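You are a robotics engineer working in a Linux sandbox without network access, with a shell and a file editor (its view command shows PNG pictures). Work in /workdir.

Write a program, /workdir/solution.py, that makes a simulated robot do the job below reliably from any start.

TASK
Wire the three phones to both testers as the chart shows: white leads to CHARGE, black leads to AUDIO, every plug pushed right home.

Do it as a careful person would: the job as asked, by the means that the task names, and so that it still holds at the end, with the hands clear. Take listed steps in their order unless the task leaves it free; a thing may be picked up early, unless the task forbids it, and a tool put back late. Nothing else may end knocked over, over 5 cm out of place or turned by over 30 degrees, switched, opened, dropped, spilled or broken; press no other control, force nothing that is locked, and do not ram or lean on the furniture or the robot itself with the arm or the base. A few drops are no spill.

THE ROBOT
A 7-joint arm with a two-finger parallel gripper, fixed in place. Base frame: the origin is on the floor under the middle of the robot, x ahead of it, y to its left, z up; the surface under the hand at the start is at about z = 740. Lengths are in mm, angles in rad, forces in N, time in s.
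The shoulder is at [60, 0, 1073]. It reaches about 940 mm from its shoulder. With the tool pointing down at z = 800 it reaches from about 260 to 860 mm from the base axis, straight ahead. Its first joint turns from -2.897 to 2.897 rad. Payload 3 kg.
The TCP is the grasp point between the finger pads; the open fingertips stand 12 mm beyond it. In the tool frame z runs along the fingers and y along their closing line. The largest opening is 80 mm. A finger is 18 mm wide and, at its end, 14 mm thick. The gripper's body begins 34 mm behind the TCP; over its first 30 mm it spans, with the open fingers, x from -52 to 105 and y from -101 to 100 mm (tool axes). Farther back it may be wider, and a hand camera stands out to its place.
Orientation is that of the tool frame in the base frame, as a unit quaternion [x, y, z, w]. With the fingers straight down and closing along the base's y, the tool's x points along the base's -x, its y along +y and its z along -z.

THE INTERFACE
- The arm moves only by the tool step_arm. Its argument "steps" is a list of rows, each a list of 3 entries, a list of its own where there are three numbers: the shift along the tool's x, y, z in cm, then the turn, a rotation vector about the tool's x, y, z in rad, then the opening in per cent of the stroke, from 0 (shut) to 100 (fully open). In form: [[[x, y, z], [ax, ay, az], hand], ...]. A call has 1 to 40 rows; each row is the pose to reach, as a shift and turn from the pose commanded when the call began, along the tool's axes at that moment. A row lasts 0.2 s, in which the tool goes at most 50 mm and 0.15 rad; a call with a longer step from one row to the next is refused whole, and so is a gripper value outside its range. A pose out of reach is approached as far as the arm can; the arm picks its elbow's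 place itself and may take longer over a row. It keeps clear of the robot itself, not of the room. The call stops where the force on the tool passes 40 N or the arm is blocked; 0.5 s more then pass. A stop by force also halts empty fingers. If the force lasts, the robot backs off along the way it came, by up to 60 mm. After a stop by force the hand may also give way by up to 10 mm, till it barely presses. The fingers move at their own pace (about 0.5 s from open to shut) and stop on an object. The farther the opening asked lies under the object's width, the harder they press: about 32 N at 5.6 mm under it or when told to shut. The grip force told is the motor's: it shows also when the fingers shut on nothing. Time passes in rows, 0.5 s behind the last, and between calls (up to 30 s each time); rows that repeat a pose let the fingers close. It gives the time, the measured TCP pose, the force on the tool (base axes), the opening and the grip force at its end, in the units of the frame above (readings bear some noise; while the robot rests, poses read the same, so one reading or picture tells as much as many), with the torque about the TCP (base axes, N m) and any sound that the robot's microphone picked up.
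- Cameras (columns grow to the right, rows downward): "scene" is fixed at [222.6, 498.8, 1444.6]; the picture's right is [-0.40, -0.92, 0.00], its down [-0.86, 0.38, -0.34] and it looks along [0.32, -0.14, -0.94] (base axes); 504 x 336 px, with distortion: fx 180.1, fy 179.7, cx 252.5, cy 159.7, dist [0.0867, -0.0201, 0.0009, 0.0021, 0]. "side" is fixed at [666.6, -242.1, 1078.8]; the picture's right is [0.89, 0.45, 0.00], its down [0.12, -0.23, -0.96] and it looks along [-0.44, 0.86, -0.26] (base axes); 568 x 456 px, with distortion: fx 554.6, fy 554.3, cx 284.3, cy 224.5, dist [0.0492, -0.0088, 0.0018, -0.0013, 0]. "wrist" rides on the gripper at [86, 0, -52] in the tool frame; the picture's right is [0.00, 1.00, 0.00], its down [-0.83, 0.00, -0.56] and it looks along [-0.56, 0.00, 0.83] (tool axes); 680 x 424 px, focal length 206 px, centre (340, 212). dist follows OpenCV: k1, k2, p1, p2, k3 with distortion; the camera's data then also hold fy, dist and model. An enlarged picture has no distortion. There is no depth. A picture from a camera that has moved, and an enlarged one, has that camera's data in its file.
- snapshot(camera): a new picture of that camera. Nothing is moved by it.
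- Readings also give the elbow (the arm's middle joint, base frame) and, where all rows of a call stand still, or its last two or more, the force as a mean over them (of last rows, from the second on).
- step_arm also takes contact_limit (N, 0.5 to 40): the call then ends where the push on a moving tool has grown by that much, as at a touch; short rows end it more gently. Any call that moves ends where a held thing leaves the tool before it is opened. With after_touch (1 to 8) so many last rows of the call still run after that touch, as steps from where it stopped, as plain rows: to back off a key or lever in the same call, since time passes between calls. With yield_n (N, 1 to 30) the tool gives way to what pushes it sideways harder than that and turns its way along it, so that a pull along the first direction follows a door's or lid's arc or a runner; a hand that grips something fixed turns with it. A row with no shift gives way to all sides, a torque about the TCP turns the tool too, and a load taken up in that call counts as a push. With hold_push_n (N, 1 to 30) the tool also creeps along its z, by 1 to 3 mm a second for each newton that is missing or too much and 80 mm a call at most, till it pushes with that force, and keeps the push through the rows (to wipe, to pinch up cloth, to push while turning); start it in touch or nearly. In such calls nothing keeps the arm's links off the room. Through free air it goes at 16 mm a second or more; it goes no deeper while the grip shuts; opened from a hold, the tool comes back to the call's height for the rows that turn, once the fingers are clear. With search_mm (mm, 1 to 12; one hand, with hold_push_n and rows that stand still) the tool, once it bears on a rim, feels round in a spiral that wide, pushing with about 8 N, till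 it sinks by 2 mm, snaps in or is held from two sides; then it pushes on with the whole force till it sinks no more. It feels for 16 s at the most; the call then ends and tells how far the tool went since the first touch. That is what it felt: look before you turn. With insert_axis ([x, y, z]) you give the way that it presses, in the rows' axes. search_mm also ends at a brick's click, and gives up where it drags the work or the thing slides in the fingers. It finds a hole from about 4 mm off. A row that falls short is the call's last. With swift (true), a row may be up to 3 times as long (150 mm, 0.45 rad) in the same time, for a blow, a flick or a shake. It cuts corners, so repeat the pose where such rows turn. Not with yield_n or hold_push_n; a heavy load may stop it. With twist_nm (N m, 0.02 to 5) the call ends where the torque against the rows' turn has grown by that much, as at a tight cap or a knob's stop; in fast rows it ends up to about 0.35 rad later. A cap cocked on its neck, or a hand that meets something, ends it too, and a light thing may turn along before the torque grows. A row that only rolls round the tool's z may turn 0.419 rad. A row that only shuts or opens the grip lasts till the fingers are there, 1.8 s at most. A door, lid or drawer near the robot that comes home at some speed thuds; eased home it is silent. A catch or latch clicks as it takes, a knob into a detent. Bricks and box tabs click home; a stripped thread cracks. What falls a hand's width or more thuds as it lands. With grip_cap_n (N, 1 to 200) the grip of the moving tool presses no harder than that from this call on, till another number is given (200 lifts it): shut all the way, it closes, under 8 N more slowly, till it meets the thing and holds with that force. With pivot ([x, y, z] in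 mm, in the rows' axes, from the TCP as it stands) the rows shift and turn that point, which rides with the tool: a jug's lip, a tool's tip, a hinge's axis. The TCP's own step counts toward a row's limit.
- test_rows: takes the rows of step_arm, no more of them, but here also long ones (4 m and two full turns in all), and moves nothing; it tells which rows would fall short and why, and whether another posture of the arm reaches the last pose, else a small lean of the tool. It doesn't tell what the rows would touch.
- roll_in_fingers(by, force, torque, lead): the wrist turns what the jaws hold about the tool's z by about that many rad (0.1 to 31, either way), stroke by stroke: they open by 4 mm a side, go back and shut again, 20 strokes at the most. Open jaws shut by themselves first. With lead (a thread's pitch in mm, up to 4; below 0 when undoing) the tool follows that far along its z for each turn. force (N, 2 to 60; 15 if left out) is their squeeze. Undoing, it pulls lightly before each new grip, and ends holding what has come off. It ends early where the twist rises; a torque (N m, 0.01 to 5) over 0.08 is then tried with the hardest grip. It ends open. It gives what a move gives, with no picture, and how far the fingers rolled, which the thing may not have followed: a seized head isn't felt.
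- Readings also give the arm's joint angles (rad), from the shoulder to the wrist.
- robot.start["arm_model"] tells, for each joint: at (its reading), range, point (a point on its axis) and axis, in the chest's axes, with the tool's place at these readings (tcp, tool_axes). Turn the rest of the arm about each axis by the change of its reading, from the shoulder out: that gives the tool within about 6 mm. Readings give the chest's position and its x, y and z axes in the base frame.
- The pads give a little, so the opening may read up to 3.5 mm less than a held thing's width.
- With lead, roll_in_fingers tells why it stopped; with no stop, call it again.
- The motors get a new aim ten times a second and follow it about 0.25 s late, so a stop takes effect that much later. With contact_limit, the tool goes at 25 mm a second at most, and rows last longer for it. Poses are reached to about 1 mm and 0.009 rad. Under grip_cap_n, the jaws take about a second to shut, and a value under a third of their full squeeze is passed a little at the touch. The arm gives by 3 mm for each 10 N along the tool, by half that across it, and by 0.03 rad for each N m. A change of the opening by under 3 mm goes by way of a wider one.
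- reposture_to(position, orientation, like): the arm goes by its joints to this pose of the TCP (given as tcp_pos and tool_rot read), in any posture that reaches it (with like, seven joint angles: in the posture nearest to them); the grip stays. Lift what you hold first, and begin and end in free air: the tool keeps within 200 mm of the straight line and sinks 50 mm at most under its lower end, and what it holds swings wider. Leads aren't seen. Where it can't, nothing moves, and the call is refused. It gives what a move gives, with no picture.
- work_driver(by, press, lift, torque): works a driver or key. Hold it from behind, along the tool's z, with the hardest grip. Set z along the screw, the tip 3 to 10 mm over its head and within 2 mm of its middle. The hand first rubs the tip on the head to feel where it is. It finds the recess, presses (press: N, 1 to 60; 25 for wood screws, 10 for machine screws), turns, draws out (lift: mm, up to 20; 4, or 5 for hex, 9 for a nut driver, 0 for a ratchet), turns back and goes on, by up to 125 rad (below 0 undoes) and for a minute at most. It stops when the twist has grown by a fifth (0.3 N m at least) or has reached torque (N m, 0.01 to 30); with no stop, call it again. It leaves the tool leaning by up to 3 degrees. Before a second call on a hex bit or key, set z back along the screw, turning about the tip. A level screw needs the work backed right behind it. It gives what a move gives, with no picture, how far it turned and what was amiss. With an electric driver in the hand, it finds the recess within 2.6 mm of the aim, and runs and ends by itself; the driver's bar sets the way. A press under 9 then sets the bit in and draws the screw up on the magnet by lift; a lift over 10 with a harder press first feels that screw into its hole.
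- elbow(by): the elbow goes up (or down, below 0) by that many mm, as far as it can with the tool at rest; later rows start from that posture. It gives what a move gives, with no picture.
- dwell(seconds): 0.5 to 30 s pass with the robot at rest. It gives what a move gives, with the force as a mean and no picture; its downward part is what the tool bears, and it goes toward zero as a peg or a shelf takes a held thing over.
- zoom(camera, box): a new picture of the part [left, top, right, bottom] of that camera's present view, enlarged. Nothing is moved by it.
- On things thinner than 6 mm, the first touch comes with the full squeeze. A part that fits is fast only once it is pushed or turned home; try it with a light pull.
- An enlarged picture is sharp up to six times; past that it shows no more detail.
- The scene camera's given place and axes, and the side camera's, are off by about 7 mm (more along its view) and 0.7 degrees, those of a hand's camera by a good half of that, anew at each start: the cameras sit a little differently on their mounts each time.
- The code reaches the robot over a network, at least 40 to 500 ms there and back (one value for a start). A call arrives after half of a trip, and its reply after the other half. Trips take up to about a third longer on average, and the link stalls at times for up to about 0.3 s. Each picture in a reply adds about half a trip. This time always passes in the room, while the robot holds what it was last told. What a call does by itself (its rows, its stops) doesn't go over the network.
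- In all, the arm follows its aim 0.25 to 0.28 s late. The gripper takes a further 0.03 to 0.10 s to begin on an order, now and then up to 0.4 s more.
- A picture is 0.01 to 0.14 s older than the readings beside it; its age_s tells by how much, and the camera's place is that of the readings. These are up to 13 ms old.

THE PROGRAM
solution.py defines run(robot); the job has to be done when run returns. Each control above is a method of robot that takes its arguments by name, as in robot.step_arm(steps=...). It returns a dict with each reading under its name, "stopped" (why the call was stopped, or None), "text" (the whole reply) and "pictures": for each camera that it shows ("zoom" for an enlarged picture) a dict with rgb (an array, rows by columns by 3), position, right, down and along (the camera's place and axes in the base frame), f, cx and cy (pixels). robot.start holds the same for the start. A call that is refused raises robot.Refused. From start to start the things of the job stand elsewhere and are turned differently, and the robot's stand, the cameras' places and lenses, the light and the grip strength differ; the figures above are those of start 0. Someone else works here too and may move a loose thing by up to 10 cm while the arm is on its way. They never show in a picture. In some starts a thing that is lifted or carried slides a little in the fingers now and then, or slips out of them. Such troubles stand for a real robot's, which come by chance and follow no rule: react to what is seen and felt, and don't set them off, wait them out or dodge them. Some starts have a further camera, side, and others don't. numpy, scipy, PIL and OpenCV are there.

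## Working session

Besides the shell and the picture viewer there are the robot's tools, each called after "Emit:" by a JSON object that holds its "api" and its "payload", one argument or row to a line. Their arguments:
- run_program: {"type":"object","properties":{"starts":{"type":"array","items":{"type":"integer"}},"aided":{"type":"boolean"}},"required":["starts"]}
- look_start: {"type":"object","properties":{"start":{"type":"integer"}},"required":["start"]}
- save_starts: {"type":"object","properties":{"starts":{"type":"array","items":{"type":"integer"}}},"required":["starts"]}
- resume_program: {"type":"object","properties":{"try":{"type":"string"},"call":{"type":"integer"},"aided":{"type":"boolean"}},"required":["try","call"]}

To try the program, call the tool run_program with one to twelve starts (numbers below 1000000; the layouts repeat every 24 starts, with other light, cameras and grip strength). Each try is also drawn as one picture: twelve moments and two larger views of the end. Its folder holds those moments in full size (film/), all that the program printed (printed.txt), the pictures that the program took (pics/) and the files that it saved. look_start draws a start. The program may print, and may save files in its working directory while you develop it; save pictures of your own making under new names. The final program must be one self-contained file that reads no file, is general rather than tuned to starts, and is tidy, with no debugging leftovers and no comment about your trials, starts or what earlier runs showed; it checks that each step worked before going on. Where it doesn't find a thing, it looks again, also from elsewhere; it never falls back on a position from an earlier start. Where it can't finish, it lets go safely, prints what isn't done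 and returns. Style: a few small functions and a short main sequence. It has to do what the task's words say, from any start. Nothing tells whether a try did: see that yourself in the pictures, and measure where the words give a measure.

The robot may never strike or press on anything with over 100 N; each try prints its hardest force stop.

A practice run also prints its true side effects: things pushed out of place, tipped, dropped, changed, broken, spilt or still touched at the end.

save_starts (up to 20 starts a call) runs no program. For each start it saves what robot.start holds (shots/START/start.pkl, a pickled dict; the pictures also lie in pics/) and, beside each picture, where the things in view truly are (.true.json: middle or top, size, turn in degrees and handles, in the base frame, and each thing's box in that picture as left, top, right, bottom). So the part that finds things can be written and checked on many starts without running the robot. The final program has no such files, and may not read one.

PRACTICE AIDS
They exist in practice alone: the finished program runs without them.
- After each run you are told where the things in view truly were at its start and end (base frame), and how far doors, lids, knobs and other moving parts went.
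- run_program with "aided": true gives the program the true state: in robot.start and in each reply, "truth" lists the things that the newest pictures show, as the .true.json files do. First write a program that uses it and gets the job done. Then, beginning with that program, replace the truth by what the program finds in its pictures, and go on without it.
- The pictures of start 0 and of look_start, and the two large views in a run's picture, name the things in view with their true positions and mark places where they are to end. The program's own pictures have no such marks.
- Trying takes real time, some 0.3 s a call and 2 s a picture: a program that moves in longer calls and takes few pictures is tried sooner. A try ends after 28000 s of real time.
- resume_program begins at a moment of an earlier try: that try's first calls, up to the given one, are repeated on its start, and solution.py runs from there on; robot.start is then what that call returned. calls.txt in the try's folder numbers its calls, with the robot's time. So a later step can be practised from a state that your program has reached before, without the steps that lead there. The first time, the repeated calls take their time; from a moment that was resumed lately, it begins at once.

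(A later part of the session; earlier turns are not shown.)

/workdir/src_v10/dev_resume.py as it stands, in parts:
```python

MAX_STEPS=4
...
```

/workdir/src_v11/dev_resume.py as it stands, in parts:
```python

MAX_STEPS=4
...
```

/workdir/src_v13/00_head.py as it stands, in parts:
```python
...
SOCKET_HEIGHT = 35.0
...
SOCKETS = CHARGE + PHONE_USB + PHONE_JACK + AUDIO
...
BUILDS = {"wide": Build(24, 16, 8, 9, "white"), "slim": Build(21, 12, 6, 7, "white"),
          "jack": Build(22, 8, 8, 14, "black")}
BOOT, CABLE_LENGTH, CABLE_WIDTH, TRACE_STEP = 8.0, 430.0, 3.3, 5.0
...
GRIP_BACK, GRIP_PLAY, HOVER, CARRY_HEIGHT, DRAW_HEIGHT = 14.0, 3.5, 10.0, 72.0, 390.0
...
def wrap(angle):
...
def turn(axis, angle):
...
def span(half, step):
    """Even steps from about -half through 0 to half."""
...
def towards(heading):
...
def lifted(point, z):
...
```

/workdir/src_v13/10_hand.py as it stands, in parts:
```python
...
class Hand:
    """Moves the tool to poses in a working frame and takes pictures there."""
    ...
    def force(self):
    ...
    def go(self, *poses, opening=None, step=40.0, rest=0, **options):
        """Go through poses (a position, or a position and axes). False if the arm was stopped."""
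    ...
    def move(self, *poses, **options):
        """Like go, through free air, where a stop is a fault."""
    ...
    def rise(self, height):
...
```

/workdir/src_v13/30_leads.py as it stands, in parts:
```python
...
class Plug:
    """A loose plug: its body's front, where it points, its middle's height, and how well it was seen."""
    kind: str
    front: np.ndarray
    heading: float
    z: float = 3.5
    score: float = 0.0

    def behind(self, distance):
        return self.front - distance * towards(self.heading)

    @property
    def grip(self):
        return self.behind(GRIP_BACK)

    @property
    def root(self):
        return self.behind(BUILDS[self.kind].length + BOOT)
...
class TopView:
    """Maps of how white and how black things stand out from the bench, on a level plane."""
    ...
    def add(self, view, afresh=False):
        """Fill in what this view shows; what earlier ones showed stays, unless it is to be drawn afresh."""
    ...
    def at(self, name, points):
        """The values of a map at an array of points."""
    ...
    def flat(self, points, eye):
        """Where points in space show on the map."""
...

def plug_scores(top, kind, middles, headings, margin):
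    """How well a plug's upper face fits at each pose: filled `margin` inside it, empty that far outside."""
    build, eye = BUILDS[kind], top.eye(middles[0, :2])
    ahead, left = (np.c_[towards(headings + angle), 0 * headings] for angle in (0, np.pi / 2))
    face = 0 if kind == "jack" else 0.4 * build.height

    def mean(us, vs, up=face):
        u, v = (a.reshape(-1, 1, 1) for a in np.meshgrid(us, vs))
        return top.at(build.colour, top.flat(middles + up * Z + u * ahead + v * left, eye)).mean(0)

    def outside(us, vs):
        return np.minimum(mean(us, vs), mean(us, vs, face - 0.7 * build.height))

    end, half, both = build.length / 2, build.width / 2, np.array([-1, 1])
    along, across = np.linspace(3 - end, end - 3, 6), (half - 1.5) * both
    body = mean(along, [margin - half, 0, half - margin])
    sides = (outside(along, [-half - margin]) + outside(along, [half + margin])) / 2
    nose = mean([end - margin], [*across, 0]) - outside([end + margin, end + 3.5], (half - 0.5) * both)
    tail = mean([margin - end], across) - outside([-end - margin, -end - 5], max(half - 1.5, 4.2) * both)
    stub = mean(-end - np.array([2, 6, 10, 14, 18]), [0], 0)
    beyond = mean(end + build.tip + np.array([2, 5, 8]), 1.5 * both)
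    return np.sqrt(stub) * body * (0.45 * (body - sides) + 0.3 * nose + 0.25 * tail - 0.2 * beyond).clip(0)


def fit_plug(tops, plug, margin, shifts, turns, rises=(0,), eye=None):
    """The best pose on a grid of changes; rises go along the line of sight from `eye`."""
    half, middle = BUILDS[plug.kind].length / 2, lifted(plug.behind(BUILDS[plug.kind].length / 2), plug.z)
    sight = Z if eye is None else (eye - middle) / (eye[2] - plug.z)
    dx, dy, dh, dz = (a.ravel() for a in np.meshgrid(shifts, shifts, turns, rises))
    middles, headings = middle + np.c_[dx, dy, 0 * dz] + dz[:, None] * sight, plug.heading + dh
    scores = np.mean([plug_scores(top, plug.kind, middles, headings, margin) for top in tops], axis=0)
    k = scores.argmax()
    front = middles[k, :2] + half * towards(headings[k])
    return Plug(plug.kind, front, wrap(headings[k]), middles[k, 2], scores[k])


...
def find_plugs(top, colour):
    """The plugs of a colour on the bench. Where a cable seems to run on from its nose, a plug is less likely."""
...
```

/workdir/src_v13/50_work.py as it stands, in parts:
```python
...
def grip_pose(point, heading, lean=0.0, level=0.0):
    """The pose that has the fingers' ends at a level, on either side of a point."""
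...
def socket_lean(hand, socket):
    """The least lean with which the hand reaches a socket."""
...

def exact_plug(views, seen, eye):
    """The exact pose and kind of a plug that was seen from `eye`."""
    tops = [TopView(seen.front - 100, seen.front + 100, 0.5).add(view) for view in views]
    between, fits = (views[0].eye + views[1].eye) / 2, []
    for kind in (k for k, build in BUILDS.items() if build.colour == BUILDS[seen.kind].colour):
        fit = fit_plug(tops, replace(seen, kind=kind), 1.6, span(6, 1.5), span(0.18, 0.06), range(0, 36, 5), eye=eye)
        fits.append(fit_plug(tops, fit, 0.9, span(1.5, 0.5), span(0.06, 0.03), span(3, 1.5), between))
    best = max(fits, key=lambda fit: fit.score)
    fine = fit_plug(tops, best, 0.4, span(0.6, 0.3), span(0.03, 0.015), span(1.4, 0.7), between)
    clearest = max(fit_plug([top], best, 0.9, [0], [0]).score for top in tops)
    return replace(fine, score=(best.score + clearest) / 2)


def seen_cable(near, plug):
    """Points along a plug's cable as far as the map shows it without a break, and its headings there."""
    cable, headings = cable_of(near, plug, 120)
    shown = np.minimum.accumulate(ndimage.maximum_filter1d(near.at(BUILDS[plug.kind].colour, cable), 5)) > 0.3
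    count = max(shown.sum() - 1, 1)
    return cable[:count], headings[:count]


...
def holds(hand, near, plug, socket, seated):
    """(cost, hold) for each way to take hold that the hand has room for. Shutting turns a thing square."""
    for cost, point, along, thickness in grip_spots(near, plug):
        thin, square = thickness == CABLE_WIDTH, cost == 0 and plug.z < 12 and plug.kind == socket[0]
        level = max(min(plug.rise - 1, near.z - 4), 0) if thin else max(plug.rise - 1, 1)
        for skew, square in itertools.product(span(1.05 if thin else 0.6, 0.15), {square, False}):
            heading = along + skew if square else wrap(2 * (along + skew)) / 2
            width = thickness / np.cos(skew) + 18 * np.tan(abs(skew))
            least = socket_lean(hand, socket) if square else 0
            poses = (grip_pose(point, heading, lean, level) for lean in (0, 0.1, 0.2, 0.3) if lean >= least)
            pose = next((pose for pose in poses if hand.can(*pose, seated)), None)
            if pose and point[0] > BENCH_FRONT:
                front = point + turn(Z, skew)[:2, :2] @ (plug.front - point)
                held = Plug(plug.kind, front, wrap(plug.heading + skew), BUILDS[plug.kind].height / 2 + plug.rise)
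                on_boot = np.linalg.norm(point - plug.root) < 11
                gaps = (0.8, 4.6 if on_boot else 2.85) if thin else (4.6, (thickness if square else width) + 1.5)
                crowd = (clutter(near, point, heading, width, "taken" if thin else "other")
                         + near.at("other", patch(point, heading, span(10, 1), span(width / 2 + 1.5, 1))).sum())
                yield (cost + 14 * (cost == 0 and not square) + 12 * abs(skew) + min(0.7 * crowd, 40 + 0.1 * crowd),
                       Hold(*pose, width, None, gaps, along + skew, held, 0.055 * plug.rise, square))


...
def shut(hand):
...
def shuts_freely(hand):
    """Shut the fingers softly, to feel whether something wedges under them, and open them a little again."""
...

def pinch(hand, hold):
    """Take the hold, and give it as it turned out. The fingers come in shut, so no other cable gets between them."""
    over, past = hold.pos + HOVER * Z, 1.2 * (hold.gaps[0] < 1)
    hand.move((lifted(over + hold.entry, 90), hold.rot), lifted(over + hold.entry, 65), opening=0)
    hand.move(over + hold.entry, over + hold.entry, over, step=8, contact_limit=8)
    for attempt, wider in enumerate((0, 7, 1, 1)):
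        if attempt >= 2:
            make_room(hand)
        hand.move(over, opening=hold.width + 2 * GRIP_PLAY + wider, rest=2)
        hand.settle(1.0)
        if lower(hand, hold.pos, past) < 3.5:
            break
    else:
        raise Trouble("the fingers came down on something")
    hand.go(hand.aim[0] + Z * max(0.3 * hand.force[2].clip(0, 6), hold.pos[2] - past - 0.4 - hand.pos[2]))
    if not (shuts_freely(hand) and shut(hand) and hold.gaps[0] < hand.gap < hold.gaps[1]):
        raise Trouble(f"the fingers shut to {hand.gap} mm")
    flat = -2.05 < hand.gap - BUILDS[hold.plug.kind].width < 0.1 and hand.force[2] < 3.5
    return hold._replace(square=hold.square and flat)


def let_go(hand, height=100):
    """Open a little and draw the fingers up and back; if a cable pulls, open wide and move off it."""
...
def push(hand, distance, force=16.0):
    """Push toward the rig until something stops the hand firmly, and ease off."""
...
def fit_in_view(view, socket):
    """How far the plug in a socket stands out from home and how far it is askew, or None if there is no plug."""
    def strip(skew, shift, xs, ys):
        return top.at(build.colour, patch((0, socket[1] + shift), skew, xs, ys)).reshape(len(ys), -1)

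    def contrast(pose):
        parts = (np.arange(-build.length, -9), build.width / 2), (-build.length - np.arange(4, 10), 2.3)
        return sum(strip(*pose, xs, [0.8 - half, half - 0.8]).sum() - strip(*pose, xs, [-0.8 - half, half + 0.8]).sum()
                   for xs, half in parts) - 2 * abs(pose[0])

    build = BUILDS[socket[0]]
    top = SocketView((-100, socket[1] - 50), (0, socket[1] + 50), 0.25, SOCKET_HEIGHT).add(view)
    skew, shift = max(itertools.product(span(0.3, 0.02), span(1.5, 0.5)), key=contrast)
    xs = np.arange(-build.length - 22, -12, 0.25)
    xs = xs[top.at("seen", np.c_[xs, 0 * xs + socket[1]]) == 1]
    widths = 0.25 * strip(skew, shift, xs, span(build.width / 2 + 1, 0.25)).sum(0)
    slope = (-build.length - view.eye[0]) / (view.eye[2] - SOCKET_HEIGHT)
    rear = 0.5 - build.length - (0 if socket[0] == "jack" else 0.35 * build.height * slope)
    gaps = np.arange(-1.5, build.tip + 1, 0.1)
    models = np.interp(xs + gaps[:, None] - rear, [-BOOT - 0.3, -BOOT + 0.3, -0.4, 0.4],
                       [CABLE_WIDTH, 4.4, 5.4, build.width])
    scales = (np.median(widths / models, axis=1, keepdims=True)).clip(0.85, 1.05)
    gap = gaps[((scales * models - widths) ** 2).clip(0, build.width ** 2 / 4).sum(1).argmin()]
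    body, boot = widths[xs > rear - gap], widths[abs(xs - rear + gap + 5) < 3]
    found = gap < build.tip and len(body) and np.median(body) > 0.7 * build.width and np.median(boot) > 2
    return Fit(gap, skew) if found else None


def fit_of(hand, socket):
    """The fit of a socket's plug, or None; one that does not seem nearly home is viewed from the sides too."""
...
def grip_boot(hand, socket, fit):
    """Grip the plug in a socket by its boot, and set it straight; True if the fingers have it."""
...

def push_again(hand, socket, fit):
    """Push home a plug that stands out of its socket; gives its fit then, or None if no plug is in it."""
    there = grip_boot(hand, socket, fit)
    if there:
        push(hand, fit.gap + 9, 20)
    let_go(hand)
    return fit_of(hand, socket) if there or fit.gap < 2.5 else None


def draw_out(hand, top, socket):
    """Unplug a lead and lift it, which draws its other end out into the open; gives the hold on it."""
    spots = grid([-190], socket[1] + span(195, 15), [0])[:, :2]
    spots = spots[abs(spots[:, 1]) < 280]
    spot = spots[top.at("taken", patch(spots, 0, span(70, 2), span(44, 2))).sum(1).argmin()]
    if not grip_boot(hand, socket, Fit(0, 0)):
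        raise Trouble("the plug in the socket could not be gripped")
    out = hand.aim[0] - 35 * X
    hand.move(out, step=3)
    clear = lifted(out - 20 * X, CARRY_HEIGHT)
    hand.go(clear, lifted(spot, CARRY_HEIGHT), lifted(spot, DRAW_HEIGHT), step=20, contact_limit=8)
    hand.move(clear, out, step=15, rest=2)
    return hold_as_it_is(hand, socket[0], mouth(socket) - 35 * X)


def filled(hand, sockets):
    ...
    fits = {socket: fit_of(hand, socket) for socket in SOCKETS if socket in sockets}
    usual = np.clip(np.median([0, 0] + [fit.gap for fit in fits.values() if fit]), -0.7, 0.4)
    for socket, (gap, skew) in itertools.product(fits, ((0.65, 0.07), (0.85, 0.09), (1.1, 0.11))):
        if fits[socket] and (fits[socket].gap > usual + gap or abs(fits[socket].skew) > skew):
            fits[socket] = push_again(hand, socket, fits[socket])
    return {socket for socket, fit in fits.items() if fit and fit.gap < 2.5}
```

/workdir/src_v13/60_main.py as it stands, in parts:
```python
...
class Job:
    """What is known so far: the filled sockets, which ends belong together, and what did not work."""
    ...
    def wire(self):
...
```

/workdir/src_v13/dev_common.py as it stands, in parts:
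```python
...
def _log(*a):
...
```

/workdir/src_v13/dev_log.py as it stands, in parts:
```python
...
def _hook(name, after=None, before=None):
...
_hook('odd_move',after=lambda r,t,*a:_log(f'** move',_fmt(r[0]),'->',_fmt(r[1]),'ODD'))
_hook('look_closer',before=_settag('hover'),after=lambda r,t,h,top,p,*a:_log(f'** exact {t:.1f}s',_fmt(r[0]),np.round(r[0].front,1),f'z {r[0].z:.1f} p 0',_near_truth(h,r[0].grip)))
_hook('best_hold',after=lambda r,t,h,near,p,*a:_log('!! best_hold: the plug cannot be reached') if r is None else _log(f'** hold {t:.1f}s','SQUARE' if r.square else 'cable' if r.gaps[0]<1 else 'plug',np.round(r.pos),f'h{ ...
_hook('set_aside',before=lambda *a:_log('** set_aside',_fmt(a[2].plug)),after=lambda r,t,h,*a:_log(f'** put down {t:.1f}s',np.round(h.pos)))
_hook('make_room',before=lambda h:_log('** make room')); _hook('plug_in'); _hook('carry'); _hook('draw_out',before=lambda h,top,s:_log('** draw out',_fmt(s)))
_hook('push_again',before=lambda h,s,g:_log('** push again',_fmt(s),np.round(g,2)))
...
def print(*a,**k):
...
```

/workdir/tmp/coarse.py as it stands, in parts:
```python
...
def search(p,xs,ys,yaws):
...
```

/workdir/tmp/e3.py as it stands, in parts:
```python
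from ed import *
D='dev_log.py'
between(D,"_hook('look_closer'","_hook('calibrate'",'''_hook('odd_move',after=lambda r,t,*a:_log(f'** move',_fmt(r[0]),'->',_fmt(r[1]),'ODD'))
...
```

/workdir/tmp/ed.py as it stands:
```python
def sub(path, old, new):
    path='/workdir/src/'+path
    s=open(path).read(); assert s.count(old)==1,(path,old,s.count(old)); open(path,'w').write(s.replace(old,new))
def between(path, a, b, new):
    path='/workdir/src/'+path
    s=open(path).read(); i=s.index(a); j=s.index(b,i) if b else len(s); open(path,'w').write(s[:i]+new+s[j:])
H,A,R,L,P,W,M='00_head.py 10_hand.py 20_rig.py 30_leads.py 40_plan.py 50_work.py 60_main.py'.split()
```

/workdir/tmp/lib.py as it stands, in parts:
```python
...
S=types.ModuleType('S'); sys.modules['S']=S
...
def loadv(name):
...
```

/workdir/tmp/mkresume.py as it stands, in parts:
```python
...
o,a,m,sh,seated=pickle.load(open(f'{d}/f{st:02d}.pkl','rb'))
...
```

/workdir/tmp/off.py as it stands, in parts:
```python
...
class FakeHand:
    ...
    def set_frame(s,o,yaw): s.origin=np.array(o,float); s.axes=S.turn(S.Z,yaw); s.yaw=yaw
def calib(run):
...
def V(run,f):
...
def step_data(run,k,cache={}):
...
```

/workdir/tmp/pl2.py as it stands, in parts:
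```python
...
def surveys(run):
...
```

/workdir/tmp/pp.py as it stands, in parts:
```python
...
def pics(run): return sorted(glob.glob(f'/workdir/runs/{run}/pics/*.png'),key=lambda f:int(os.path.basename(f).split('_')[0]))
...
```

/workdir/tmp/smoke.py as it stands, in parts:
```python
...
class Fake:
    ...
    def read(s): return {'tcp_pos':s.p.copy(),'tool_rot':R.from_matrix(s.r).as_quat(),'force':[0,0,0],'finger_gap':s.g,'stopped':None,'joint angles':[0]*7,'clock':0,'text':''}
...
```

View /tmp/a.png

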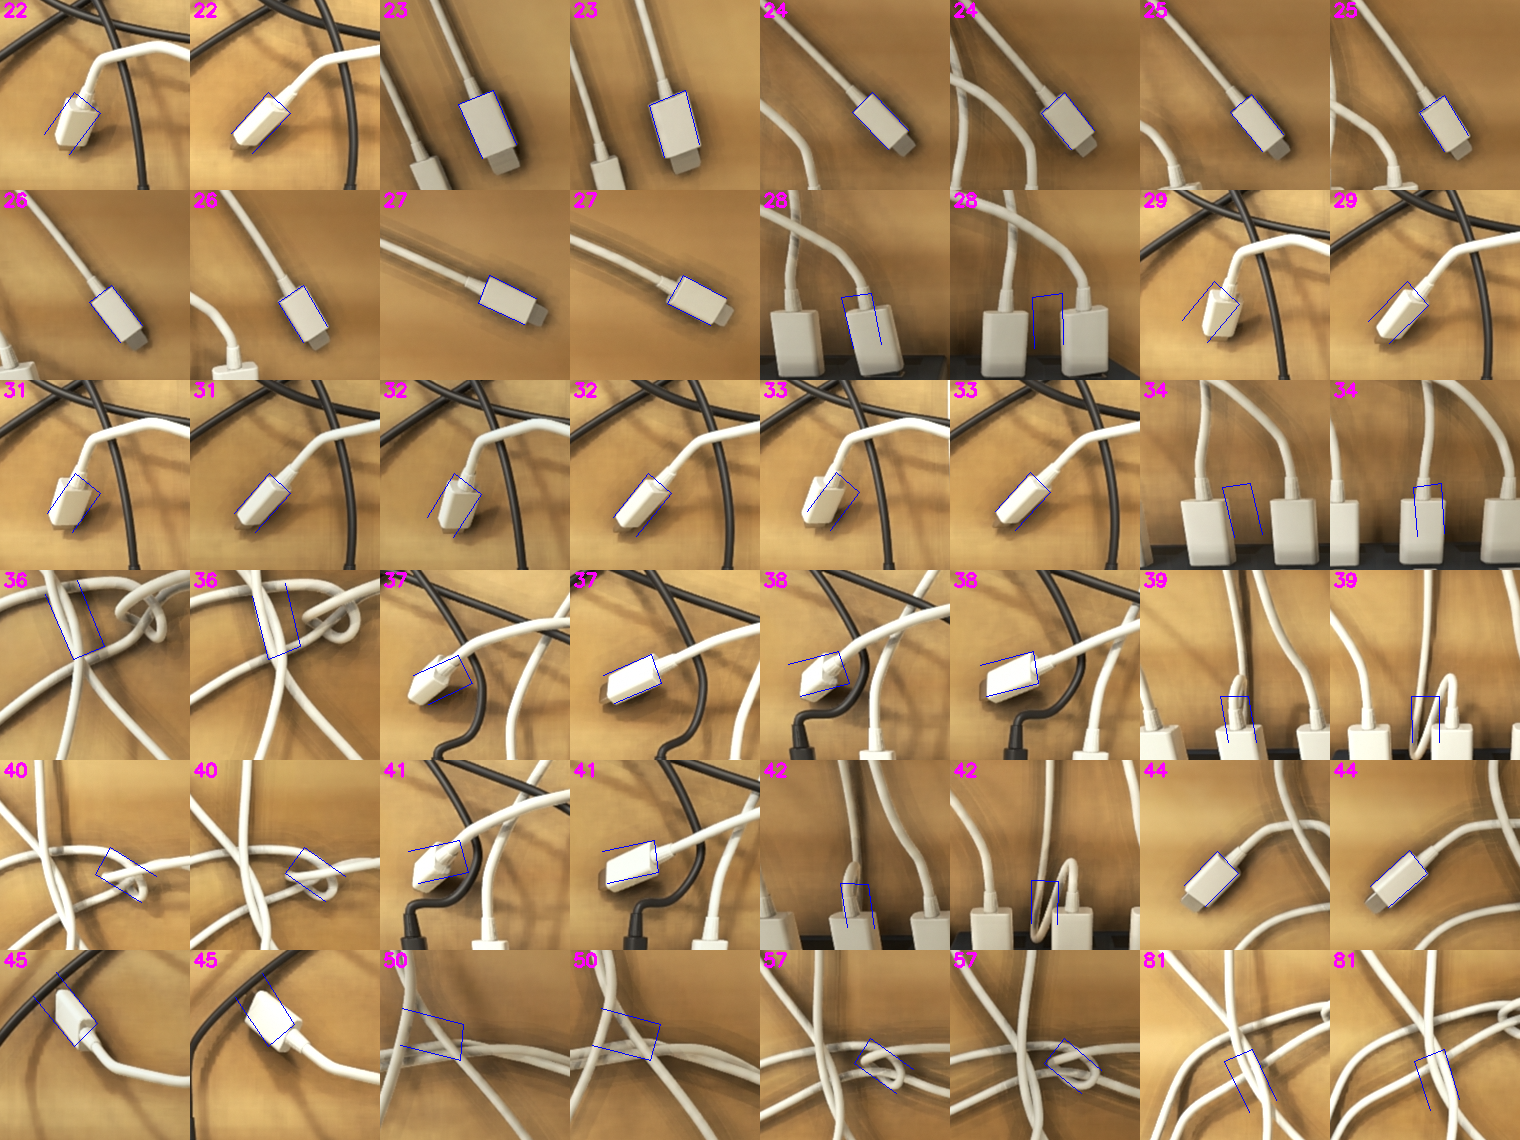

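View /tmp/b.png

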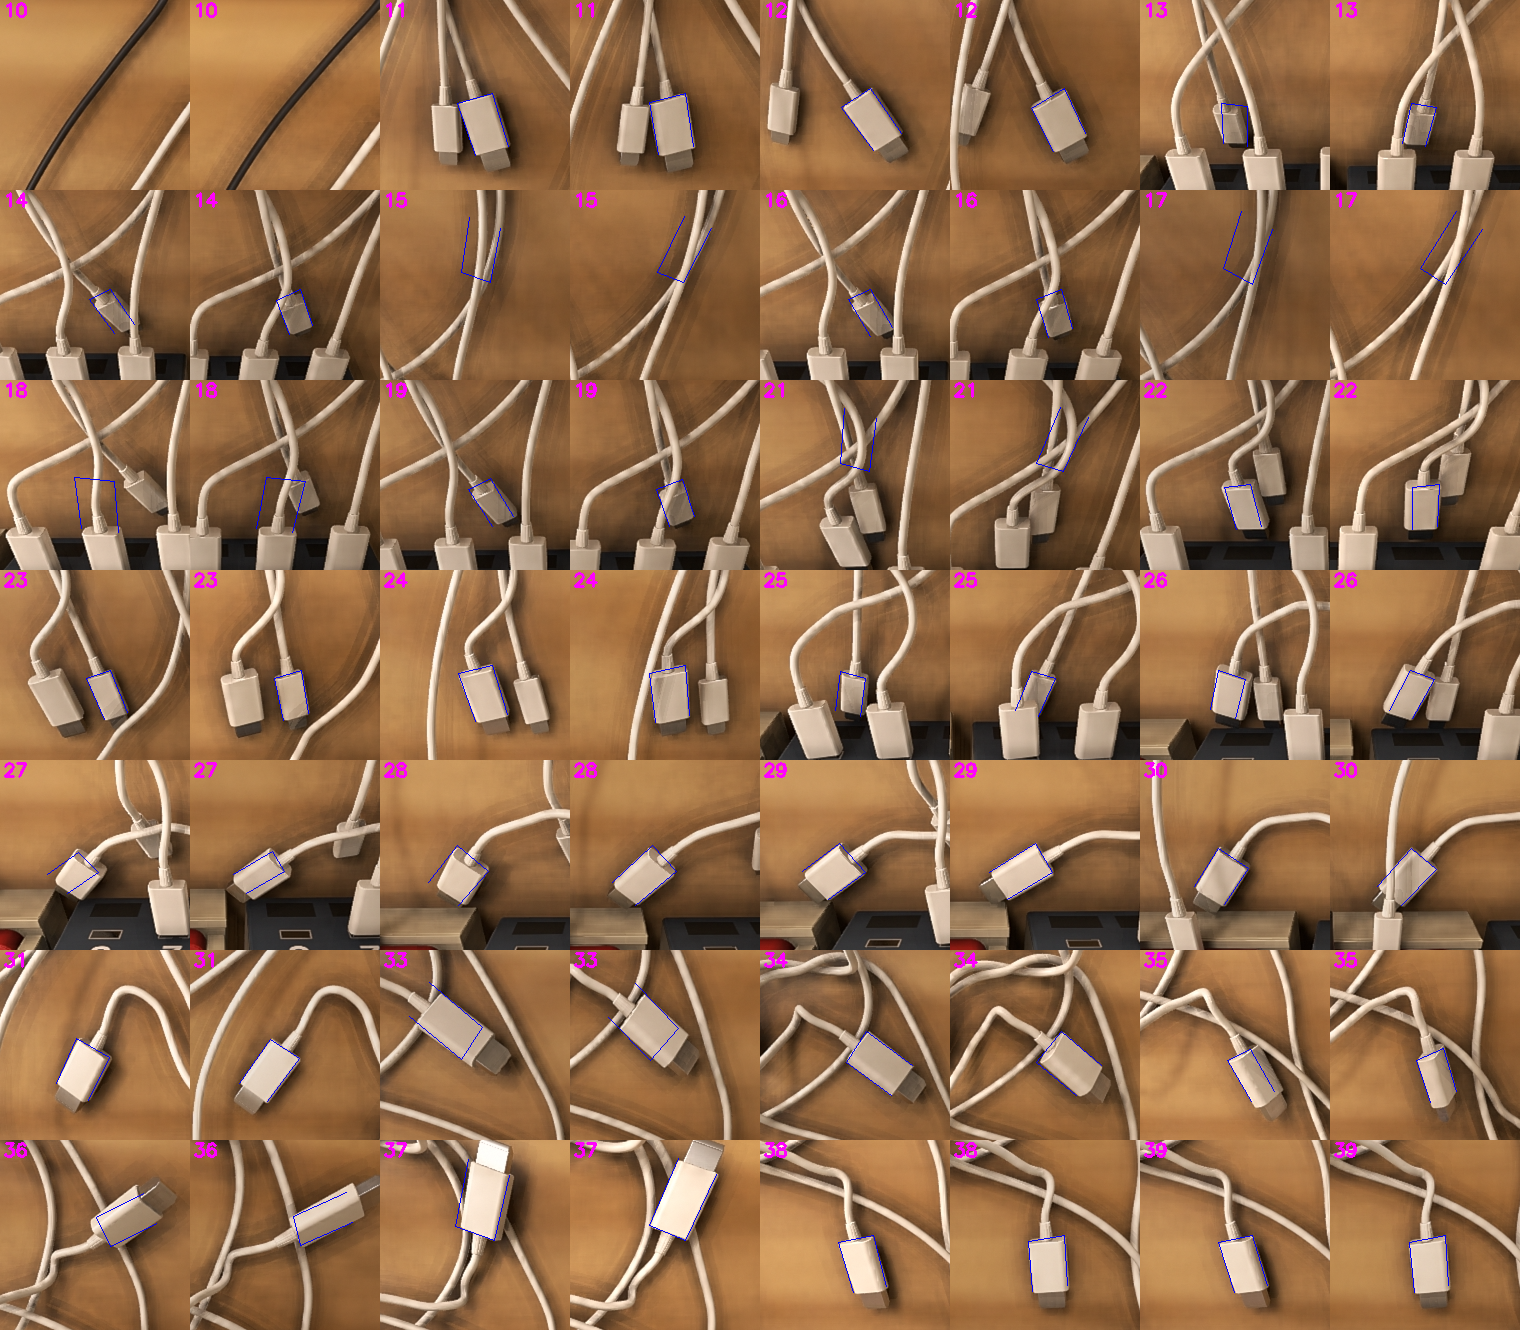

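```bash
cd /workdir/tmp && python - <<'E'
from ed import *
sub(L,'''    """A loose plug: its body's front, where it points, its middle's height, and how well it was seen."""''',
'''    """A loose plug: its body's front, where it points, its middle's height, how well it was seen, and how far
    it is tipped about its middle, nose down."""''')
sub(L,'''    score: float = 0.0

''','''    score: float = 0.0
    dip: float = 0.0

''')
between(L,'def plug_scores(','    def outside(','''def plug_scores(top, plug, middles, headings, margin):
    """How well a plug's upper face fits at each pose: filled `margin` inside it, empty that far outside."""
    build, eye = BUILDS[plug.kind], top.eye(middles[0, :2])
    level, left = (np.c_[towards(headings + angle), 0 * headings] for angle in (0, np.pi / 2))
    ahead, above = (np.cos(angle) * level + np.sin(angle) * Z for angle in (-plug.dip, np.pi / 2 - plug.dip))
    face = 0 if plug.kind == "jack" else 0.4 * build.height

    def mean(us, vs, up=face):
        u, v = (a.reshape(-1, 1, 1) for a in np.meshgrid(us, vs))
        return top.at(build.colour, top.flat(middles + up * above + u * ahead + v * left, eye)).mean(0)

''')
sub(L,'plug_scores(top, plug.kind, middles','plug_scores(top, plug, middles')
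sub(L,'middles[k, 2], scores[k])','middles[k, 2], scores[k], plug.dip)')
between(W,'def exact_plug(','def seen_cable','''def exact_plug(views, seen, eye):
    """The exact pose and kind of a plug that was seen from `eye`. It lies flat, unless it clearly fits better tipped."""
    def best_fit(dip):
        fits = []
        for kind in (k for k, build in BUILDS.items() if build.colour == BUILDS[seen.kind].colour):
            fit = replace(seen, kind=kind, dip=dip)
            fit = fit_plug(tops, fit, 1.6, span(6, 1.5), span(0.18 + dip / 3, 0.06 + dip / 20), range(0, 36, 5), eye)
            fits.append(fit_plug(tops, fit, 0.9, span(1.5, 0.5), span(0.06, 0.03), span(3, 1.5), between))
        best = max(fits, key=lambda fit: fit.score)
        fine = fit_plug(tops, best, 0.4, span(0.6, 0.3), span(0.03, 0.015), span(1.4, 0.7), between)
        clearest = max(fit_plug([top], best, 0.9, [0], [0]).score for top in tops)
        return replace(fine, score=(best.score + clearest) / 2)

    tops = [TopView(seen.front - 100, seen.front + 100, 0.5).add(view) for view in views]
    between = (views[0].eye + views[1].eye) / 2
    return [best_fit(d) for d in (0,0.35,0.6,0.85)]


''')
E
cat > off2.py <<'E'
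from off import *
run=sys.argv[1]
for k in eval(sys.argv[2]):
    top,close=step_data(run,k)
    ps=S.find_plugs(top,'white')
    if len(close)<2 or not ps: continue
    def mid(v):
        ray=v.axes@np.r_[(np.array([340,212])-v.centre)/v.f,1]; return (v.eye+ray*(3.5-v.eye[2])/ray[2])[:2]
    m=(mid(close[0])+mid(close[1]))/2
    seen=min(ps,key=lambda p:np.linalg.norm(p.behind(45)-m))
    t=time.time(); r=S.exact_plug(close,seen,top.eye(seen.front))
    print(k,f's{seen.score:.2f}',' | '.join(f'{p.kind} h{p.heading:5.2f} z{p.z:2.0f} d{p.dip} s{p.score:.2f}' for p in (r if isinstance(r,list) else [r])),f'{time.time()-t:.1f}s')
E
export OMP_NUM_THREADS=1; (python off2.py 031_start331 '[22,24,28,29,31,32,33,34,36,37,38,40,41,44,45,50,57,81]' > /tmp/o1.txt 2>&1 &) ; python off2.py 031_start324 '[11,13,14,15,16,19,21,22,23,24,25,26,27,28,33,35,36,37,38]' > /tmp/o2.txt 2>&1; sleep 2; cat /tmp/o1.txt; echo; cat /tmp/o2.txt
```

```text
22 s0.44 slim h-0.73 z12 d0 s0.45 | slim h-0.60 z12 d0.35 s0.63 | slim h-0.64 z12 d0.6 s0.73 | slim h-0.60 z10 d0.85 s0.68 0.4s
24 s0.98 slim h 0.76 z 4 d0 s1.00 | slim h 0.75 z 2 d0.35 s0.85 | slim h 0.65 z 4 d0.6 s0.71 | slim h 0.61 z 1 d0.85 s0.56 0.4s
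28 s0.27 slim h 0.14 z16 d0 s0.37 | slim h 0.28 z 3 d0.35 s0.48 | wide h 0.09 z 4 d0.6 s0.59 | wide h 0.07 z13 d0.85 s0.58 0.4s
29 s0.48 slim h-0.79 z15 d0 s0.26 | slim h-0.65 z13 d0.35 s0.59 | slim h-0.66 z11 d0.6 s0.78 | slim h-0.64 z10 d0.85 s0.68 0.4s
31 s0.41 slim h-0.71 z 5 d0 s0.36 | slim h-0.58 z12 d0.35 s0.50 | slim h-0.65 z12 d0.6 s0.56 | slim h-0.61 z11 d0.85 s0.46 0.4s
32 s0.41 slim h-0.67 z13 d0 s0.38 | slim h-0.57 z12 d0.35 s0.52 | slim h-0.65 z12 d0.6 s0.54 | slim h-0.58 z10 d0.85 s0.53 0.4s
33 s0.33 slim h-0.72 z 0 d0 s0.41 | slim h-0.60 z12 d0.35 s0.55 | slim h-0.66 z13 d0.6 s0.56 | slim h-0.60 z11 d0.85 s0.46 0.4s
34 s0.26 slim h 0.12 z11 d0 s0.46 | slim h 0.19 z16 d0.35 s0.46 | wide h-0.04 z-1 d0.6 s0.54 | wide h-0.33 z 7 d0.85 s0.52 0.3s
36 s0.30 slim h-2.80 z15 d0 s0.27 | slim h-2.80 z14 d0.35 s0.24 | slim h-2.96 z18 d0.6 s0.35 | slim h-3.08 z20 d0.85 s0.36 0.3s
37 s0.82 slim h-1.19 z-1 d0 s0.58 | slim h-1.15 z13 d0.35 s0.72 | slim h-1.12 z 7 d0.6 s0.80 | slim h-1.16 z 8 d0.85 s0.67 0.3s
38 s0.95 slim h-1.34 z 8 d0 s0.28 | slim h-1.21 z 2 d0.35 s0.65 | slim h-1.16 z10 d0.6 s0.71 | slim h-1.20 z 8 d0.85 s0.68 0.4s
40 s0.30 slim h 1.01 z10 d0 s0.27 | slim h 0.96 z 8 d0.35 s0.29 | slim h 0.95 z10 d0.6 s0.31 | slim h 1.04 z 4 d0.85 s0.29 0.4s
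41 s0.94 slim h-1.38 z 4 d0 s0.29 | slim h-1.22 z 6 d0.35 s0.60 | slim h-1.16 z10 d0.6 s0.69 | slim h-1.20 z 9 d0.85 s0.65 0.3s
44 s1.00 slim h-0.84 z 4 d0 s0.99 | slim h-0.86 z 4 d0.35 s0.94 | slim h-0.82 z 3 d0.6 s0.77 | slim h-0.68 z 8 d0.85 s0.63 0.3s
45 s0.80 slim h-2.47 z10 d0 s0.25 | slim h-2.34 z11 d0.35 s0.55 | slim h-2.40 z12 d0.6 s0.89 | slim h-2.40 z11 d0.85 s0.81 0.4s
50 s0.35 slim h-1.82 z25 d0 s0.30 | slim h-1.51 z22 d0.35 s0.29 | slim h-1.65 z 9 d0.6 s0.34 | slim h-1.72 z17 d0.85 s0.41 0.4s
57 s0.43 slim h 0.94 z 6 d0 s0.48 | slim h 0.94 z 8 d0.35 s0.38 | slim h 1.00 z13 d0.6 s0.34 | wide h 1.53 z12 d0.85 s0.46 0.4s
81 s0.32 slim h 0.38 z19 d0 s0.28 | slim h 0.58 z16 d0.35 s0.34 | slim h 0.62 z19 d0.6 s0.36 | slim h 0.03 z23 d0.85 s0.33 0.4s

11 s0.91 wide h 0.25 z 4 d0 s0.98 | wide h 0.23 z 1 d0.35 s0.77 | wide h 0.05 z-1 d0.6 s0.65 | wide h 0.54 z12 d0.85 s0.56 0.4s
13 s0.72 slim h-0.15 z 2 d0 s0.59 | slim h-0.02 z 9 d0.35 s0.83 | slim h-0.06 z 8 d0.6 s0.63 | slim h-0.44 z-1 d0.85 s0.65 0.4s
14 s0.55 slim h 0.44 z 9 d0 s0.61 | slim h 0.48 z 6 d0.35 s0.87 | slim h 0.37 z 4 d0.6 s0.63 | slim h 0.22 z 3 d0.85 s0.62 0.4s
15 s0.39 slim h 2.81 z 5 d0 s0.22 | slim h 2.88 z 7 d0.35 s0.21 | slim h 2.82 z 6 d0.6 s0.20 | slim h 2.54 z10 d0.85 s0.20 0.4s
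16 s0.78 slim h 0.41 z 8 d0 s0.57 | slim h 0.47 z 7 d0.35 s0.66 | slim h 0.35 z 8 d0.6 s0.64 | slim h 0.21 z 4 d0.85 s0.63 0.4s
19 s0.66 slim h 0.44 z 8 d0 s0.62 | slim h 0.49 z 7 d0.35 s0.73 | slim h 0.40 z 7 d0.6 s0.74 | slim h 0.04 z 1 d0.85 s0.65 0.4s
21 s0.59 slim h 2.85 z 8 d0 s0.33 | slim h 3.05 z11 d0.35 s0.23 | slim h 2.63 z10 d0.6 s0.33 | wide h 2.79 z 4 d0.85 s0.33 0.3s
22 s0.62 slim h 0.11 z12 d0 s0.60 | wide h 0.12 z 6 d0.35 s0.72 | slim h-0.00 z11 d0.6 s0.62 | wide h-0.30 z 1 d0.85 s0.69 0.4s
23 s1.00 slim h 0.31 z 3 d0 s0.89 | slim h 0.29 z 2 d0.35 s0.72 | slim h 0.38 z 7 d0.6 s0.58 | slim h-0.12 z-0 d0.85 s0.68 0.4s
24 s0.80 wide h 0.22 z 5 d0 s0.78 | wide h 0.19 z 5 d0.35 s0.73 | wide h 0.06 z 5 d0.6 s0.69 | slim h 0.19 z 9 d0.85 s0.49 0.4s
25 s0.62 slim h-0.29 z 6 d0 s0.64 | slim h-0.25 z 4 d0.35 s0.75 | slim h-0.32 z 3 d0.6 s0.56 | slim h-0.02 z 8 d0.85 s0.49 0.3s
26 s0.62 slim h-0.39 z12 d0 s0.68 | wide h-0.37 z 4 d0.35 s0.85 | wide h-0.38 z 2 d0.6 s0.58 | slim h-0.18 z10 d0.85 s0.51 0.3s
27 s0.58 slim h-1.00 z11 d0 s0.59 | wide h-0.80 z 6 d0.35 s0.89 | wide h-0.75 z 6 d0.6 s0.76 | wide h-0.63 z 6 d0.85 s0.58 0.4s
28 s0.76 wide h-0.81 z11 d0 s0.69 | wide h-0.67 z 8 d0.35 s0.99 | wide h-0.69 z 8 d0.6 s0.78 | slim h-0.41 z14 d0.85 s0.51 0.4s
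33 s0.47 wide h-2.31 z 4 d0 s0.37 | wide h-2.25 z 4 d0.35 s0.38 | wide h-1.86 z 6 d0.6 s0.52 | wide h-2.13 z 4 d0.85 s0.44 0.4s
35 s0.86 slim h 0.43 z11 d0 s0.79 | slim h 0.32 z10 d0.35 s0.67 | slim h 0.40 z 9 d0.6 s0.62 | slim h 0.43 z 8 d0.85 s0.55 0.4s
36 s0.56 slim h 2.00 z10 d0 s0.62 | slim h 1.95 z10 d0.35 s0.55 | slim h 1.96 z-1 d0.6 s0.57 | wide h 2.07 z 2 d0.85 s0.71 0.4s
37 s0.79 wide h 2.80 z10 d0 s0.74 | wide h 2.69 z11 d0.35 s0.69 | slim h 2.90 z13 d0.6 s0.63 | slim h 2.81 z13 d0.85 s0.56 0.4s
38 s0.92 wide h 0.18 z 4 d0 s0.86 | wide h 0.23 z 4 d0.35 s0.69 | wide h-0.05 z 1 d0.6 s0.67 | wide h-0.25 z 5 d0.85 s0.63 0.4s
```

```bash
cd /workdir/tmp && python - <<'E'
from ed import *
between(W,'def exact_plug(','def seen_cable','''def tipped_height(build, dip):
    """The height of the middle of a plug that dips so far, with its tip on the bench."""
    return build.height / 4 + (build.length / 2 + build.tip) * np.sin(dip)


def exact_plug(views, seen, eye):
    """The exact pose and kind of a plug that was seen from `eye`: level, unless it clearly stands on its tip."""
    def best_fit(dip):
        fits, turns = [], span(0.18 + dip / 3, 0.06 + dip / 20)
        for kind, build in BUILDS.items():
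            if build.colour == BUILDS[seen.kind].colour:
                rises = [tipped_height(build, dip) - seen.z] if dip else range(0, 36, 5)
                fit = fit_plug(tops, replace(seen, kind=kind, dip=dip), 1.6, span(6, 1.5), turns, rises, eye)
                rises = [0] if dip else span(3, 1.5)
                fits.append(fit_plug(tops, fit, 0.9, span(1.5, 0.5), span(0.06, 0.03), rises, between))
        best = max(fits, key=lambda fit: fit.score)
        fine = fit_plug(tops, best, 0.4, span(0.6, 0.3), span(0.03, 0.015), span(1.4, 0.7), between)
        clearest = max(fit_plug([top], best, 0.9, [0], [0]).score for top in tops)
        return replace(fine, score=(best.score + clearest) / 2)

    tops = [TopView(seen.front - 100, seen.front + 100, 0.5).add(view) for view in views]
    between = (views[0].eye + views[1].eye) / 2
    level, tipped = best_fit(0), max(map(best_fit, (0.35, 0.5, 0.65, 0.8)), key=lambda fit: fit.score)
    return tipped if tipped.score > max(level.score + 0.1, 0.5) else level


''')
sub(W,'''        thin, square = thickness == CABLE_WIDTH, cost == 0 and plug.z < 12 and plug.kind == socket[0]
''','''        thin = thickness == CABLE_WIDTH
        square = cost == 0 and (plug.z < 12 or plug.dip > 0) and plug.kind == socket[0]
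''')
sub(W,'''                held = Plug(plug.kind, front, wrap(plug.heading + skew), BUILDS[plug.kind].height / 2 + plug.rise)
''','''                z = BUILDS[plug.kind].height / 2 + plug.rise
                held = replace(plug, front=front, heading=wrap(plug.heading + skew), z=z)
''')
between(W,'def pinch(','    hand.move((lifted(over','''def press_flat(hand, hold):
    """Take a light hold of a plug that stands on its tip, and press it down; gives the hold as it is then."""
    plug, build, start = hold.plug, BUILDS[hold.plug.kind], hand.pos
    way = lifted(8 * plug.dip * towards(hold.along), max(plug.z - build.height / 2 - 2, 0))
    hand.go(opening=max(hand.opening - 4.5, 0), rest=2)
    hand.go(hand.aim[0] - way, step=1.5, rest=1, contact_limit=8)
    hand.go(hand.aim[0] + 0.3 * hand.force[2].clip(0, 8) * Z)
    moved = hand.pos - start
    plug = replace(plug, front=plug.front + moved[:2], z=plug.z + moved[2])
    return hold._replace(plug=plug, dip=(plug.z - build.height / 4) / (build.length / 2 + build.tip))


def pinch(hand, hold):
    """Take the hold, and give it as it turned out. The fingers come in shut, so no other cable gets between them."""
    over = hold.pos + (HOVER + hold.plug.dip * min(np.linalg.norm(hold.pos[:2] - hold.plug.front), 40)) * Z
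    past = 1.2 * (hold.gaps[0] < 1)
''')
sub(W,'''    if not (shuts_freely(hand) and shut(hand) and hold''','''    free = shuts_freely(hand)
    if free and hold.square and hold.plug.dip:
        hold = press_flat(hand, hold)
    if not (free and shut(hand) and hold''')
sub(W,'itertools.product(span(0.3, 0.02), span(1.5, 0.5))','itertools.product(span(0.6, 0.02), span(1.5, 0.5))')
between(W,'def push_again(','def draw_out','''def wipe_straight(hand, socket, fit):
    """Press lightly on a plug that is too far askew to be gripped, and wipe it into line; True if it was there."""
    back = fit.gap + BUILDS[socket[0]].length
    pos, rot = grip_pose((-back, socket[1]), 0, socket_lean(hand, socket), SOCKET_HEIGHT - 4.5)
    hand.move((pos + 60 * Z, rot), pos + 14 * Z, opening=0, rest=2)
    there = not hand.go(pos, step=1, rest=1, contact_limit=3)
    if there:
        hand.go(hand.aim[0] + 1.2 * back * fit.skew * Y, step=1.5, rest=1, contact_limit=10)
    hand.rise(100)
    return there


def push_again(hand, socket, fit):
    """Push home a plug that stands out of its socket; gives its fit then, or None if no plug is in it."""
    there = abs(fit.skew) < 0.3 and grip_boot(hand, socket, fit)
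    if there:
        push(hand, fit.gap + 9, 20)
    let_go(hand)
    there = there or abs(fit.skew) > 0.1 and wipe_straight(hand, socket, fit)
    return fit_of(hand, socket) if there or fit.gap < 2.5 else None


''')
sub(W,'((0.65, 0.07), (0.85, 0.09), (1.1, 0.11)))','((0.65, 0.07), (0.85, 0.09), (1.1, 0.11), (1.6, 0.2)))')
sub(W,'if fit and fit.gap < 2.5}','if fit and fit.gap < 2.5 and abs(fit.skew) < 0.2}')
sub(L,'''    """A loose plug: its body's front, where it points, its middle's height, how well it was seen, and how far
    it is tipped about its middle, nose down."""''','''    """A loose plug: its body's front, where it points, its middle's height, how well it was seen, how far it dips."""''')
sub('dev_log.py',"z {r[0].z:.1f} p 0","z {r[0].z:.1f} p {r[0].dip}")
sub('dev_log.py',"_hook('make_room',","_hook('press_flat',after=lambda r,t,h,o:_log('** pressed flat',o.plug.z,r.plug.z,r.dip)); _hook('wipe_straight',after=lambda r,t,*a:_log('** wiped',r)); _hook('make_room',")
E
export OMP_NUM_THREADS=1; (python off2.py 031_start331 '[22,24,28,29,31,32,33,34,36,37,38,40,41,44,45,50,57,81]' > /tmp/o1.txt 2>&1 &) ; python off2.py 031_start324 '[11,13,14,15,16,19,21,22,23,24,25,26,27,28,33,35,36,37,38]' > /tmp/o2.txt 2>&1; sleep 2; paste /tmp/o1.txt /tmp/o2.txt
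python - <<'E'
from off import *
run='031_start318'; fs=pics(run)
for i in (-12,-5,-4,-3,-2,-1): print(i,S.fit_in_view(V(run,fs[i]),('slim',-83.0)))
E
cat mkresume.py; grep -n zoom ../runs/031_start331/calls.txt | sed -n '1,3p'; ls ../runs/031_start331/pics | sort -n | head -24 | tr '\n' ' '
```

```text
22 s0.44 slim h-0.62 z11 d0.5 s0.70 0.2s	11 s0.91 wide h 0.25 z 4 d0 s0.98 0.2s
24 s0.98 slim h 0.76 z 4 d0 s1.00 0.2s	13 s0.72 slim h 0.00 z 8 d0.35 s0.75 0.2s
28 s0.27 slim h-0.16 z13 d0.65 s0.56 0.2s	14 s0.55 slim h 0.48 z 6 d0.35 s0.88 0.2s
29 s0.48 slim h-0.65 z12 d0.65 s0.77 0.5s	15 s0.39 slim h 2.81 z 5 d0 s0.22 0.2s
31 s0.41 slim h-0.63 z11 d0.5 s0.54 0.2s	16 s0.78 slim h 0.41 z 8 d0 s0.57 0.2s
32 s0.41 slim h-0.62 z11 d0.5 s0.53 0.2s	19 s0.66 slim h 0.47 z 7 d0.35 s0.77 0.2s
33 s0.33 slim h-0.72 z 0 d0 s0.41 0.2s	21 s0.59 slim h 2.85 z 8 d0 s0.33 0.2s
34 s0.26 slim h 0.12 z11 d0 s0.46 0.2s	22 s0.62 slim h 0.11 z12 d0 s0.60 0.2s
36 s0.30 slim h-2.80 z15 d0 s0.27 0.2s	23 s1.00 slim h 0.31 z 3 d0 s0.89 0.2s
37 s0.82 slim h-1.13 z13 d0.65 s0.80 0.2s	24 s0.80 wide h 0.22 z 5 d0 s0.78 0.2s
38 s0.95 slim h-1.16 z11 d0.65 s0.73 0.2s	25 s0.62 slim h-0.29 z 6 d0 s0.64 0.2s
40 s0.30 slim h 1.01 z10 d0 s0.27 0.2s	26 s0.62 slim h-0.39 z12 d0 s0.68 0.2s
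41 s0.94 slim h-1.16 z11 d0.65 s0.68 0.2s	27 s0.58 wide h-0.83 z 8 d0.35 s0.77 0.2s
44 s1.00 slim h-0.84 z 4 d0 s0.99 0.2s	28 s0.76 wide h-0.68 z 9 d0.35 s0.98 0.2s
45 s0.80 slim h-2.40 z11 d0.65 s0.90 0.2s	33 s0.47 wide h-2.31 z 4 d0 s0.37 0.2s
50 s0.35 slim h-1.82 z25 d0 s0.30 0.2s	35 s0.86 slim h 0.43 z11 d0 s0.79 0.2s
57 s0.43 slim h 0.94 z 6 d0 s0.48 0.2s	36 s0.56 slim h 2.00 z10 d0 s0.62 0.2s
81 s0.32 slim h 0.38 z19 d0 s0.28 0.2s	37 s0.79 wide h 2.80 z10 d0 s0.74 0.2s
	38 s0.92 wide h 0.18 z 4 d0 s0.86 0.2s
6 22 0.11985523721036397
-12 Fit(gap=np.float64(3.600000000000005), skew=np.float64(0.52))
-5 Fit(gap=np.float64(3.3000000000000043), skew=np.float64(0.52))
-4 Fit(gap=np.float64(3.2000000000000046), skew=np.float64(0.5))
-3 Fit(gap=np.float64(3.600000000000005), skew=np.float64(0.54))
-2 Fit(gap=np.float64(3.8000000000000043), skew=np.float64(0.54))
-1 Fit(gap=np.float64(3.2000000000000046), skew=np.float64(0.52))
# python mkresume.py RUN STEP NSTEPS [stalled]: writes src/dev_resume.py, prints the call number
import sys,re,pickle,glob,numpy as np
d=glob.glob('/workdir/runs/'+sys.argv[1])[0]; st=int(sys.argv[2])
o,a,m,sh,seated=pickle.load(open(f'{d}/f{st:02d}.pkl','rb'))
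call=re.search(rf'===== step {st} call (\d+)',open(d+'/log.txt').read())[1]
open('/workdir/src/dev_resume.py','w').write(f'''
MAX_STEPS={sys.argv[3]}
def run(robot):
    robot.start.setdefault("arm_model",dict(point=[[0,0,0]])); robot.start.setdefault("chest position",[0,0,0])
    hand=Hand(robot); hand.set_frame(np.array({o.tolist()}),{np.arctan2(a[1,0],a[0,0])}); hand.mount=np.array({m.tolist()}); hand.shoulder=np.array({sh.tolist()})
    job=Job(hand,[(('wide', 166.0), ('slim', 89.0)), (('wide', 230.0), ('slim', 3.0)), (('wide', 198.0), ('slim', -83.0)), (('jack', -198.0), ('jack', 62.0)), (('jack', -230.0), ('jack', -24.0)), (('jack', -166.0), ('jack', -110.0))])
    job.seated={seated or 'set()'}; job.tried=set(job.seated); job.stalled={sys.argv[4] if len(sys.argv)>4 else 0}
    try: job.wire(); print("All twelve plugs are home.")
    except Trouble as t: print("Not done:",t)
''')
print(d,call)
6:6 9.4 s zoom
8:8 11.8 s zoom
10:10 14.9 s zoom
000_scene.json 000_scene.png 000_side.json 000_side.png 000_wrist.json 000_wrist.png 002_wrist.json 002_wrist.png 005_wrist.json 005_wrist.png 007_zoom.json 007_zoom.png 010_zoom.json 010_zoom.png 012_zoom.json 012_zoom.png 015_zoom.json 015_zoom.png 017_zoom.json 017_zoom.png 020_zoom.json 020_zoom.png 023_zoom.json 023_zoom.png 
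```

```bash
cd /workdir/tmp && cat > mkres2.py <<'E'
from off import *
run,st,n,missing=sys.argv[1],sys.argv[2],sys.argv[3],eval(sys.argv[4])
o,yaw,m=calib(run); ss,fs,M=surveys(run)
if st!='x':
    nz=sum('zoom' in f for f in fs[:ss[int(st)-1]])
    zs=[int(l.split()[0]) for l in open(f'/workdir/runs/{run}/calls.txt') if 'zoom' in l]
    print('call',zs[nz]-1)
sh=(np.array([0,0,1073.])-o)@S.turn(S.Z,yaw)
open('/workdir/src/dev_resume.py','w').write(f'''
MAX_STEPS={n}
def run(robot):
    print(list(robot.start))
    robot.start.setdefault("arm_model",dict(point=[[60,0,0]])); robot.start.setdefault("chest position",[0,0,1073])
    hand=Hand(robot); hand.set_frame(np.array({o.tolist()}),{yaw}); hand.mount=np.array({m.tolist()}); print(hand.shoulder)
    job=Job(hand,[(('wide', 166.0), ('slim', 89.0)), (('wide', 230.0), ('slim', 3.0)), (('wide', 198.0), ('slim', -83.0)), (('jack', -198.0), ('jack', 62.0)), (('jack', -230.0), ('jack', -24.0)), (('jack', -166.0), ('jack', -110.0))])
    job.seated=set(s for s in SOCKETS if s[1] not in {missing}); job.tried=set(job.seated); job.stalled=0
    try: job.wire(); print("All twelve plugs are home.")
    except Trouble as t: print("Not done:",t)
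''')
E
python mkres2.py 031_start331 28 7 '[-83]'; cat > hovreg.py <<'E'
from lib import *
import re
cv2.setNumThreads(1)
n=0
for d in sorted(glob.glob('/workdir/runs/029*')+glob.glob('/workdir/runs/030*')):
    for blk in open(d+'/log.txt').read().split('===== step ')[1:]:
        st=int(blk.split()[0]); m=re.search(r'\*\* exact \S+ (\w)\((-?\d+),(-?\d+),(-?\d+)\|(\d+)\).* z (\S+)',blk)
        if not m: continue
        n+=1
        if int(m[5])>90: continue
        vs=[loadv(f) for f in sorted(glob.glob(f'{d}/v{st:02d}*hover.pkl'))[:2]]
        seen=S.Plug({'w':'wide','s':'slim','j':'jack'}[m[1]],np.array([float(m[2]),float(m[3])]),np.radians(float(m[4])),3.5)
        p=S.exact_plug(vs,seen,(vs[0].eye+vs[1].eye)/2)
        if p.dip: print(d[14:],st,m[1],'old s',m[5],'z',m[6],f'-> {p.kind} d{p.dip} z{p.z:.1f} s{p.score:.2f}',re.findall(r'hold \S+ (\w+)',blk),re.findall(r'pushed (\w+)',blk),re.findall(r'!! (.*)',blk)[:1],flush=True)
print(n)
E
OMP_NUM_THREADS=1 timeout 100 python hovreg.py; cd .. && ./build.sh dev_common dev_log dev_resume
```

```text
call 927
029_start276 15 w old s 80 z 7.0 -> wide d0.35 z8.5 s0.89 ['SQUARE'] ['True'] []
029_start279 9 j old s 58 z 12.9 -> jack d0.35 z12.0 s0.62 ['plug'] [] ['pinch: the fingers shut to 2.2 mm']
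030_start306 17 j old s 81 z 11.5 -> jack d0.35 z10.6 s0.97 ['SQUARE'] [] []
386
```

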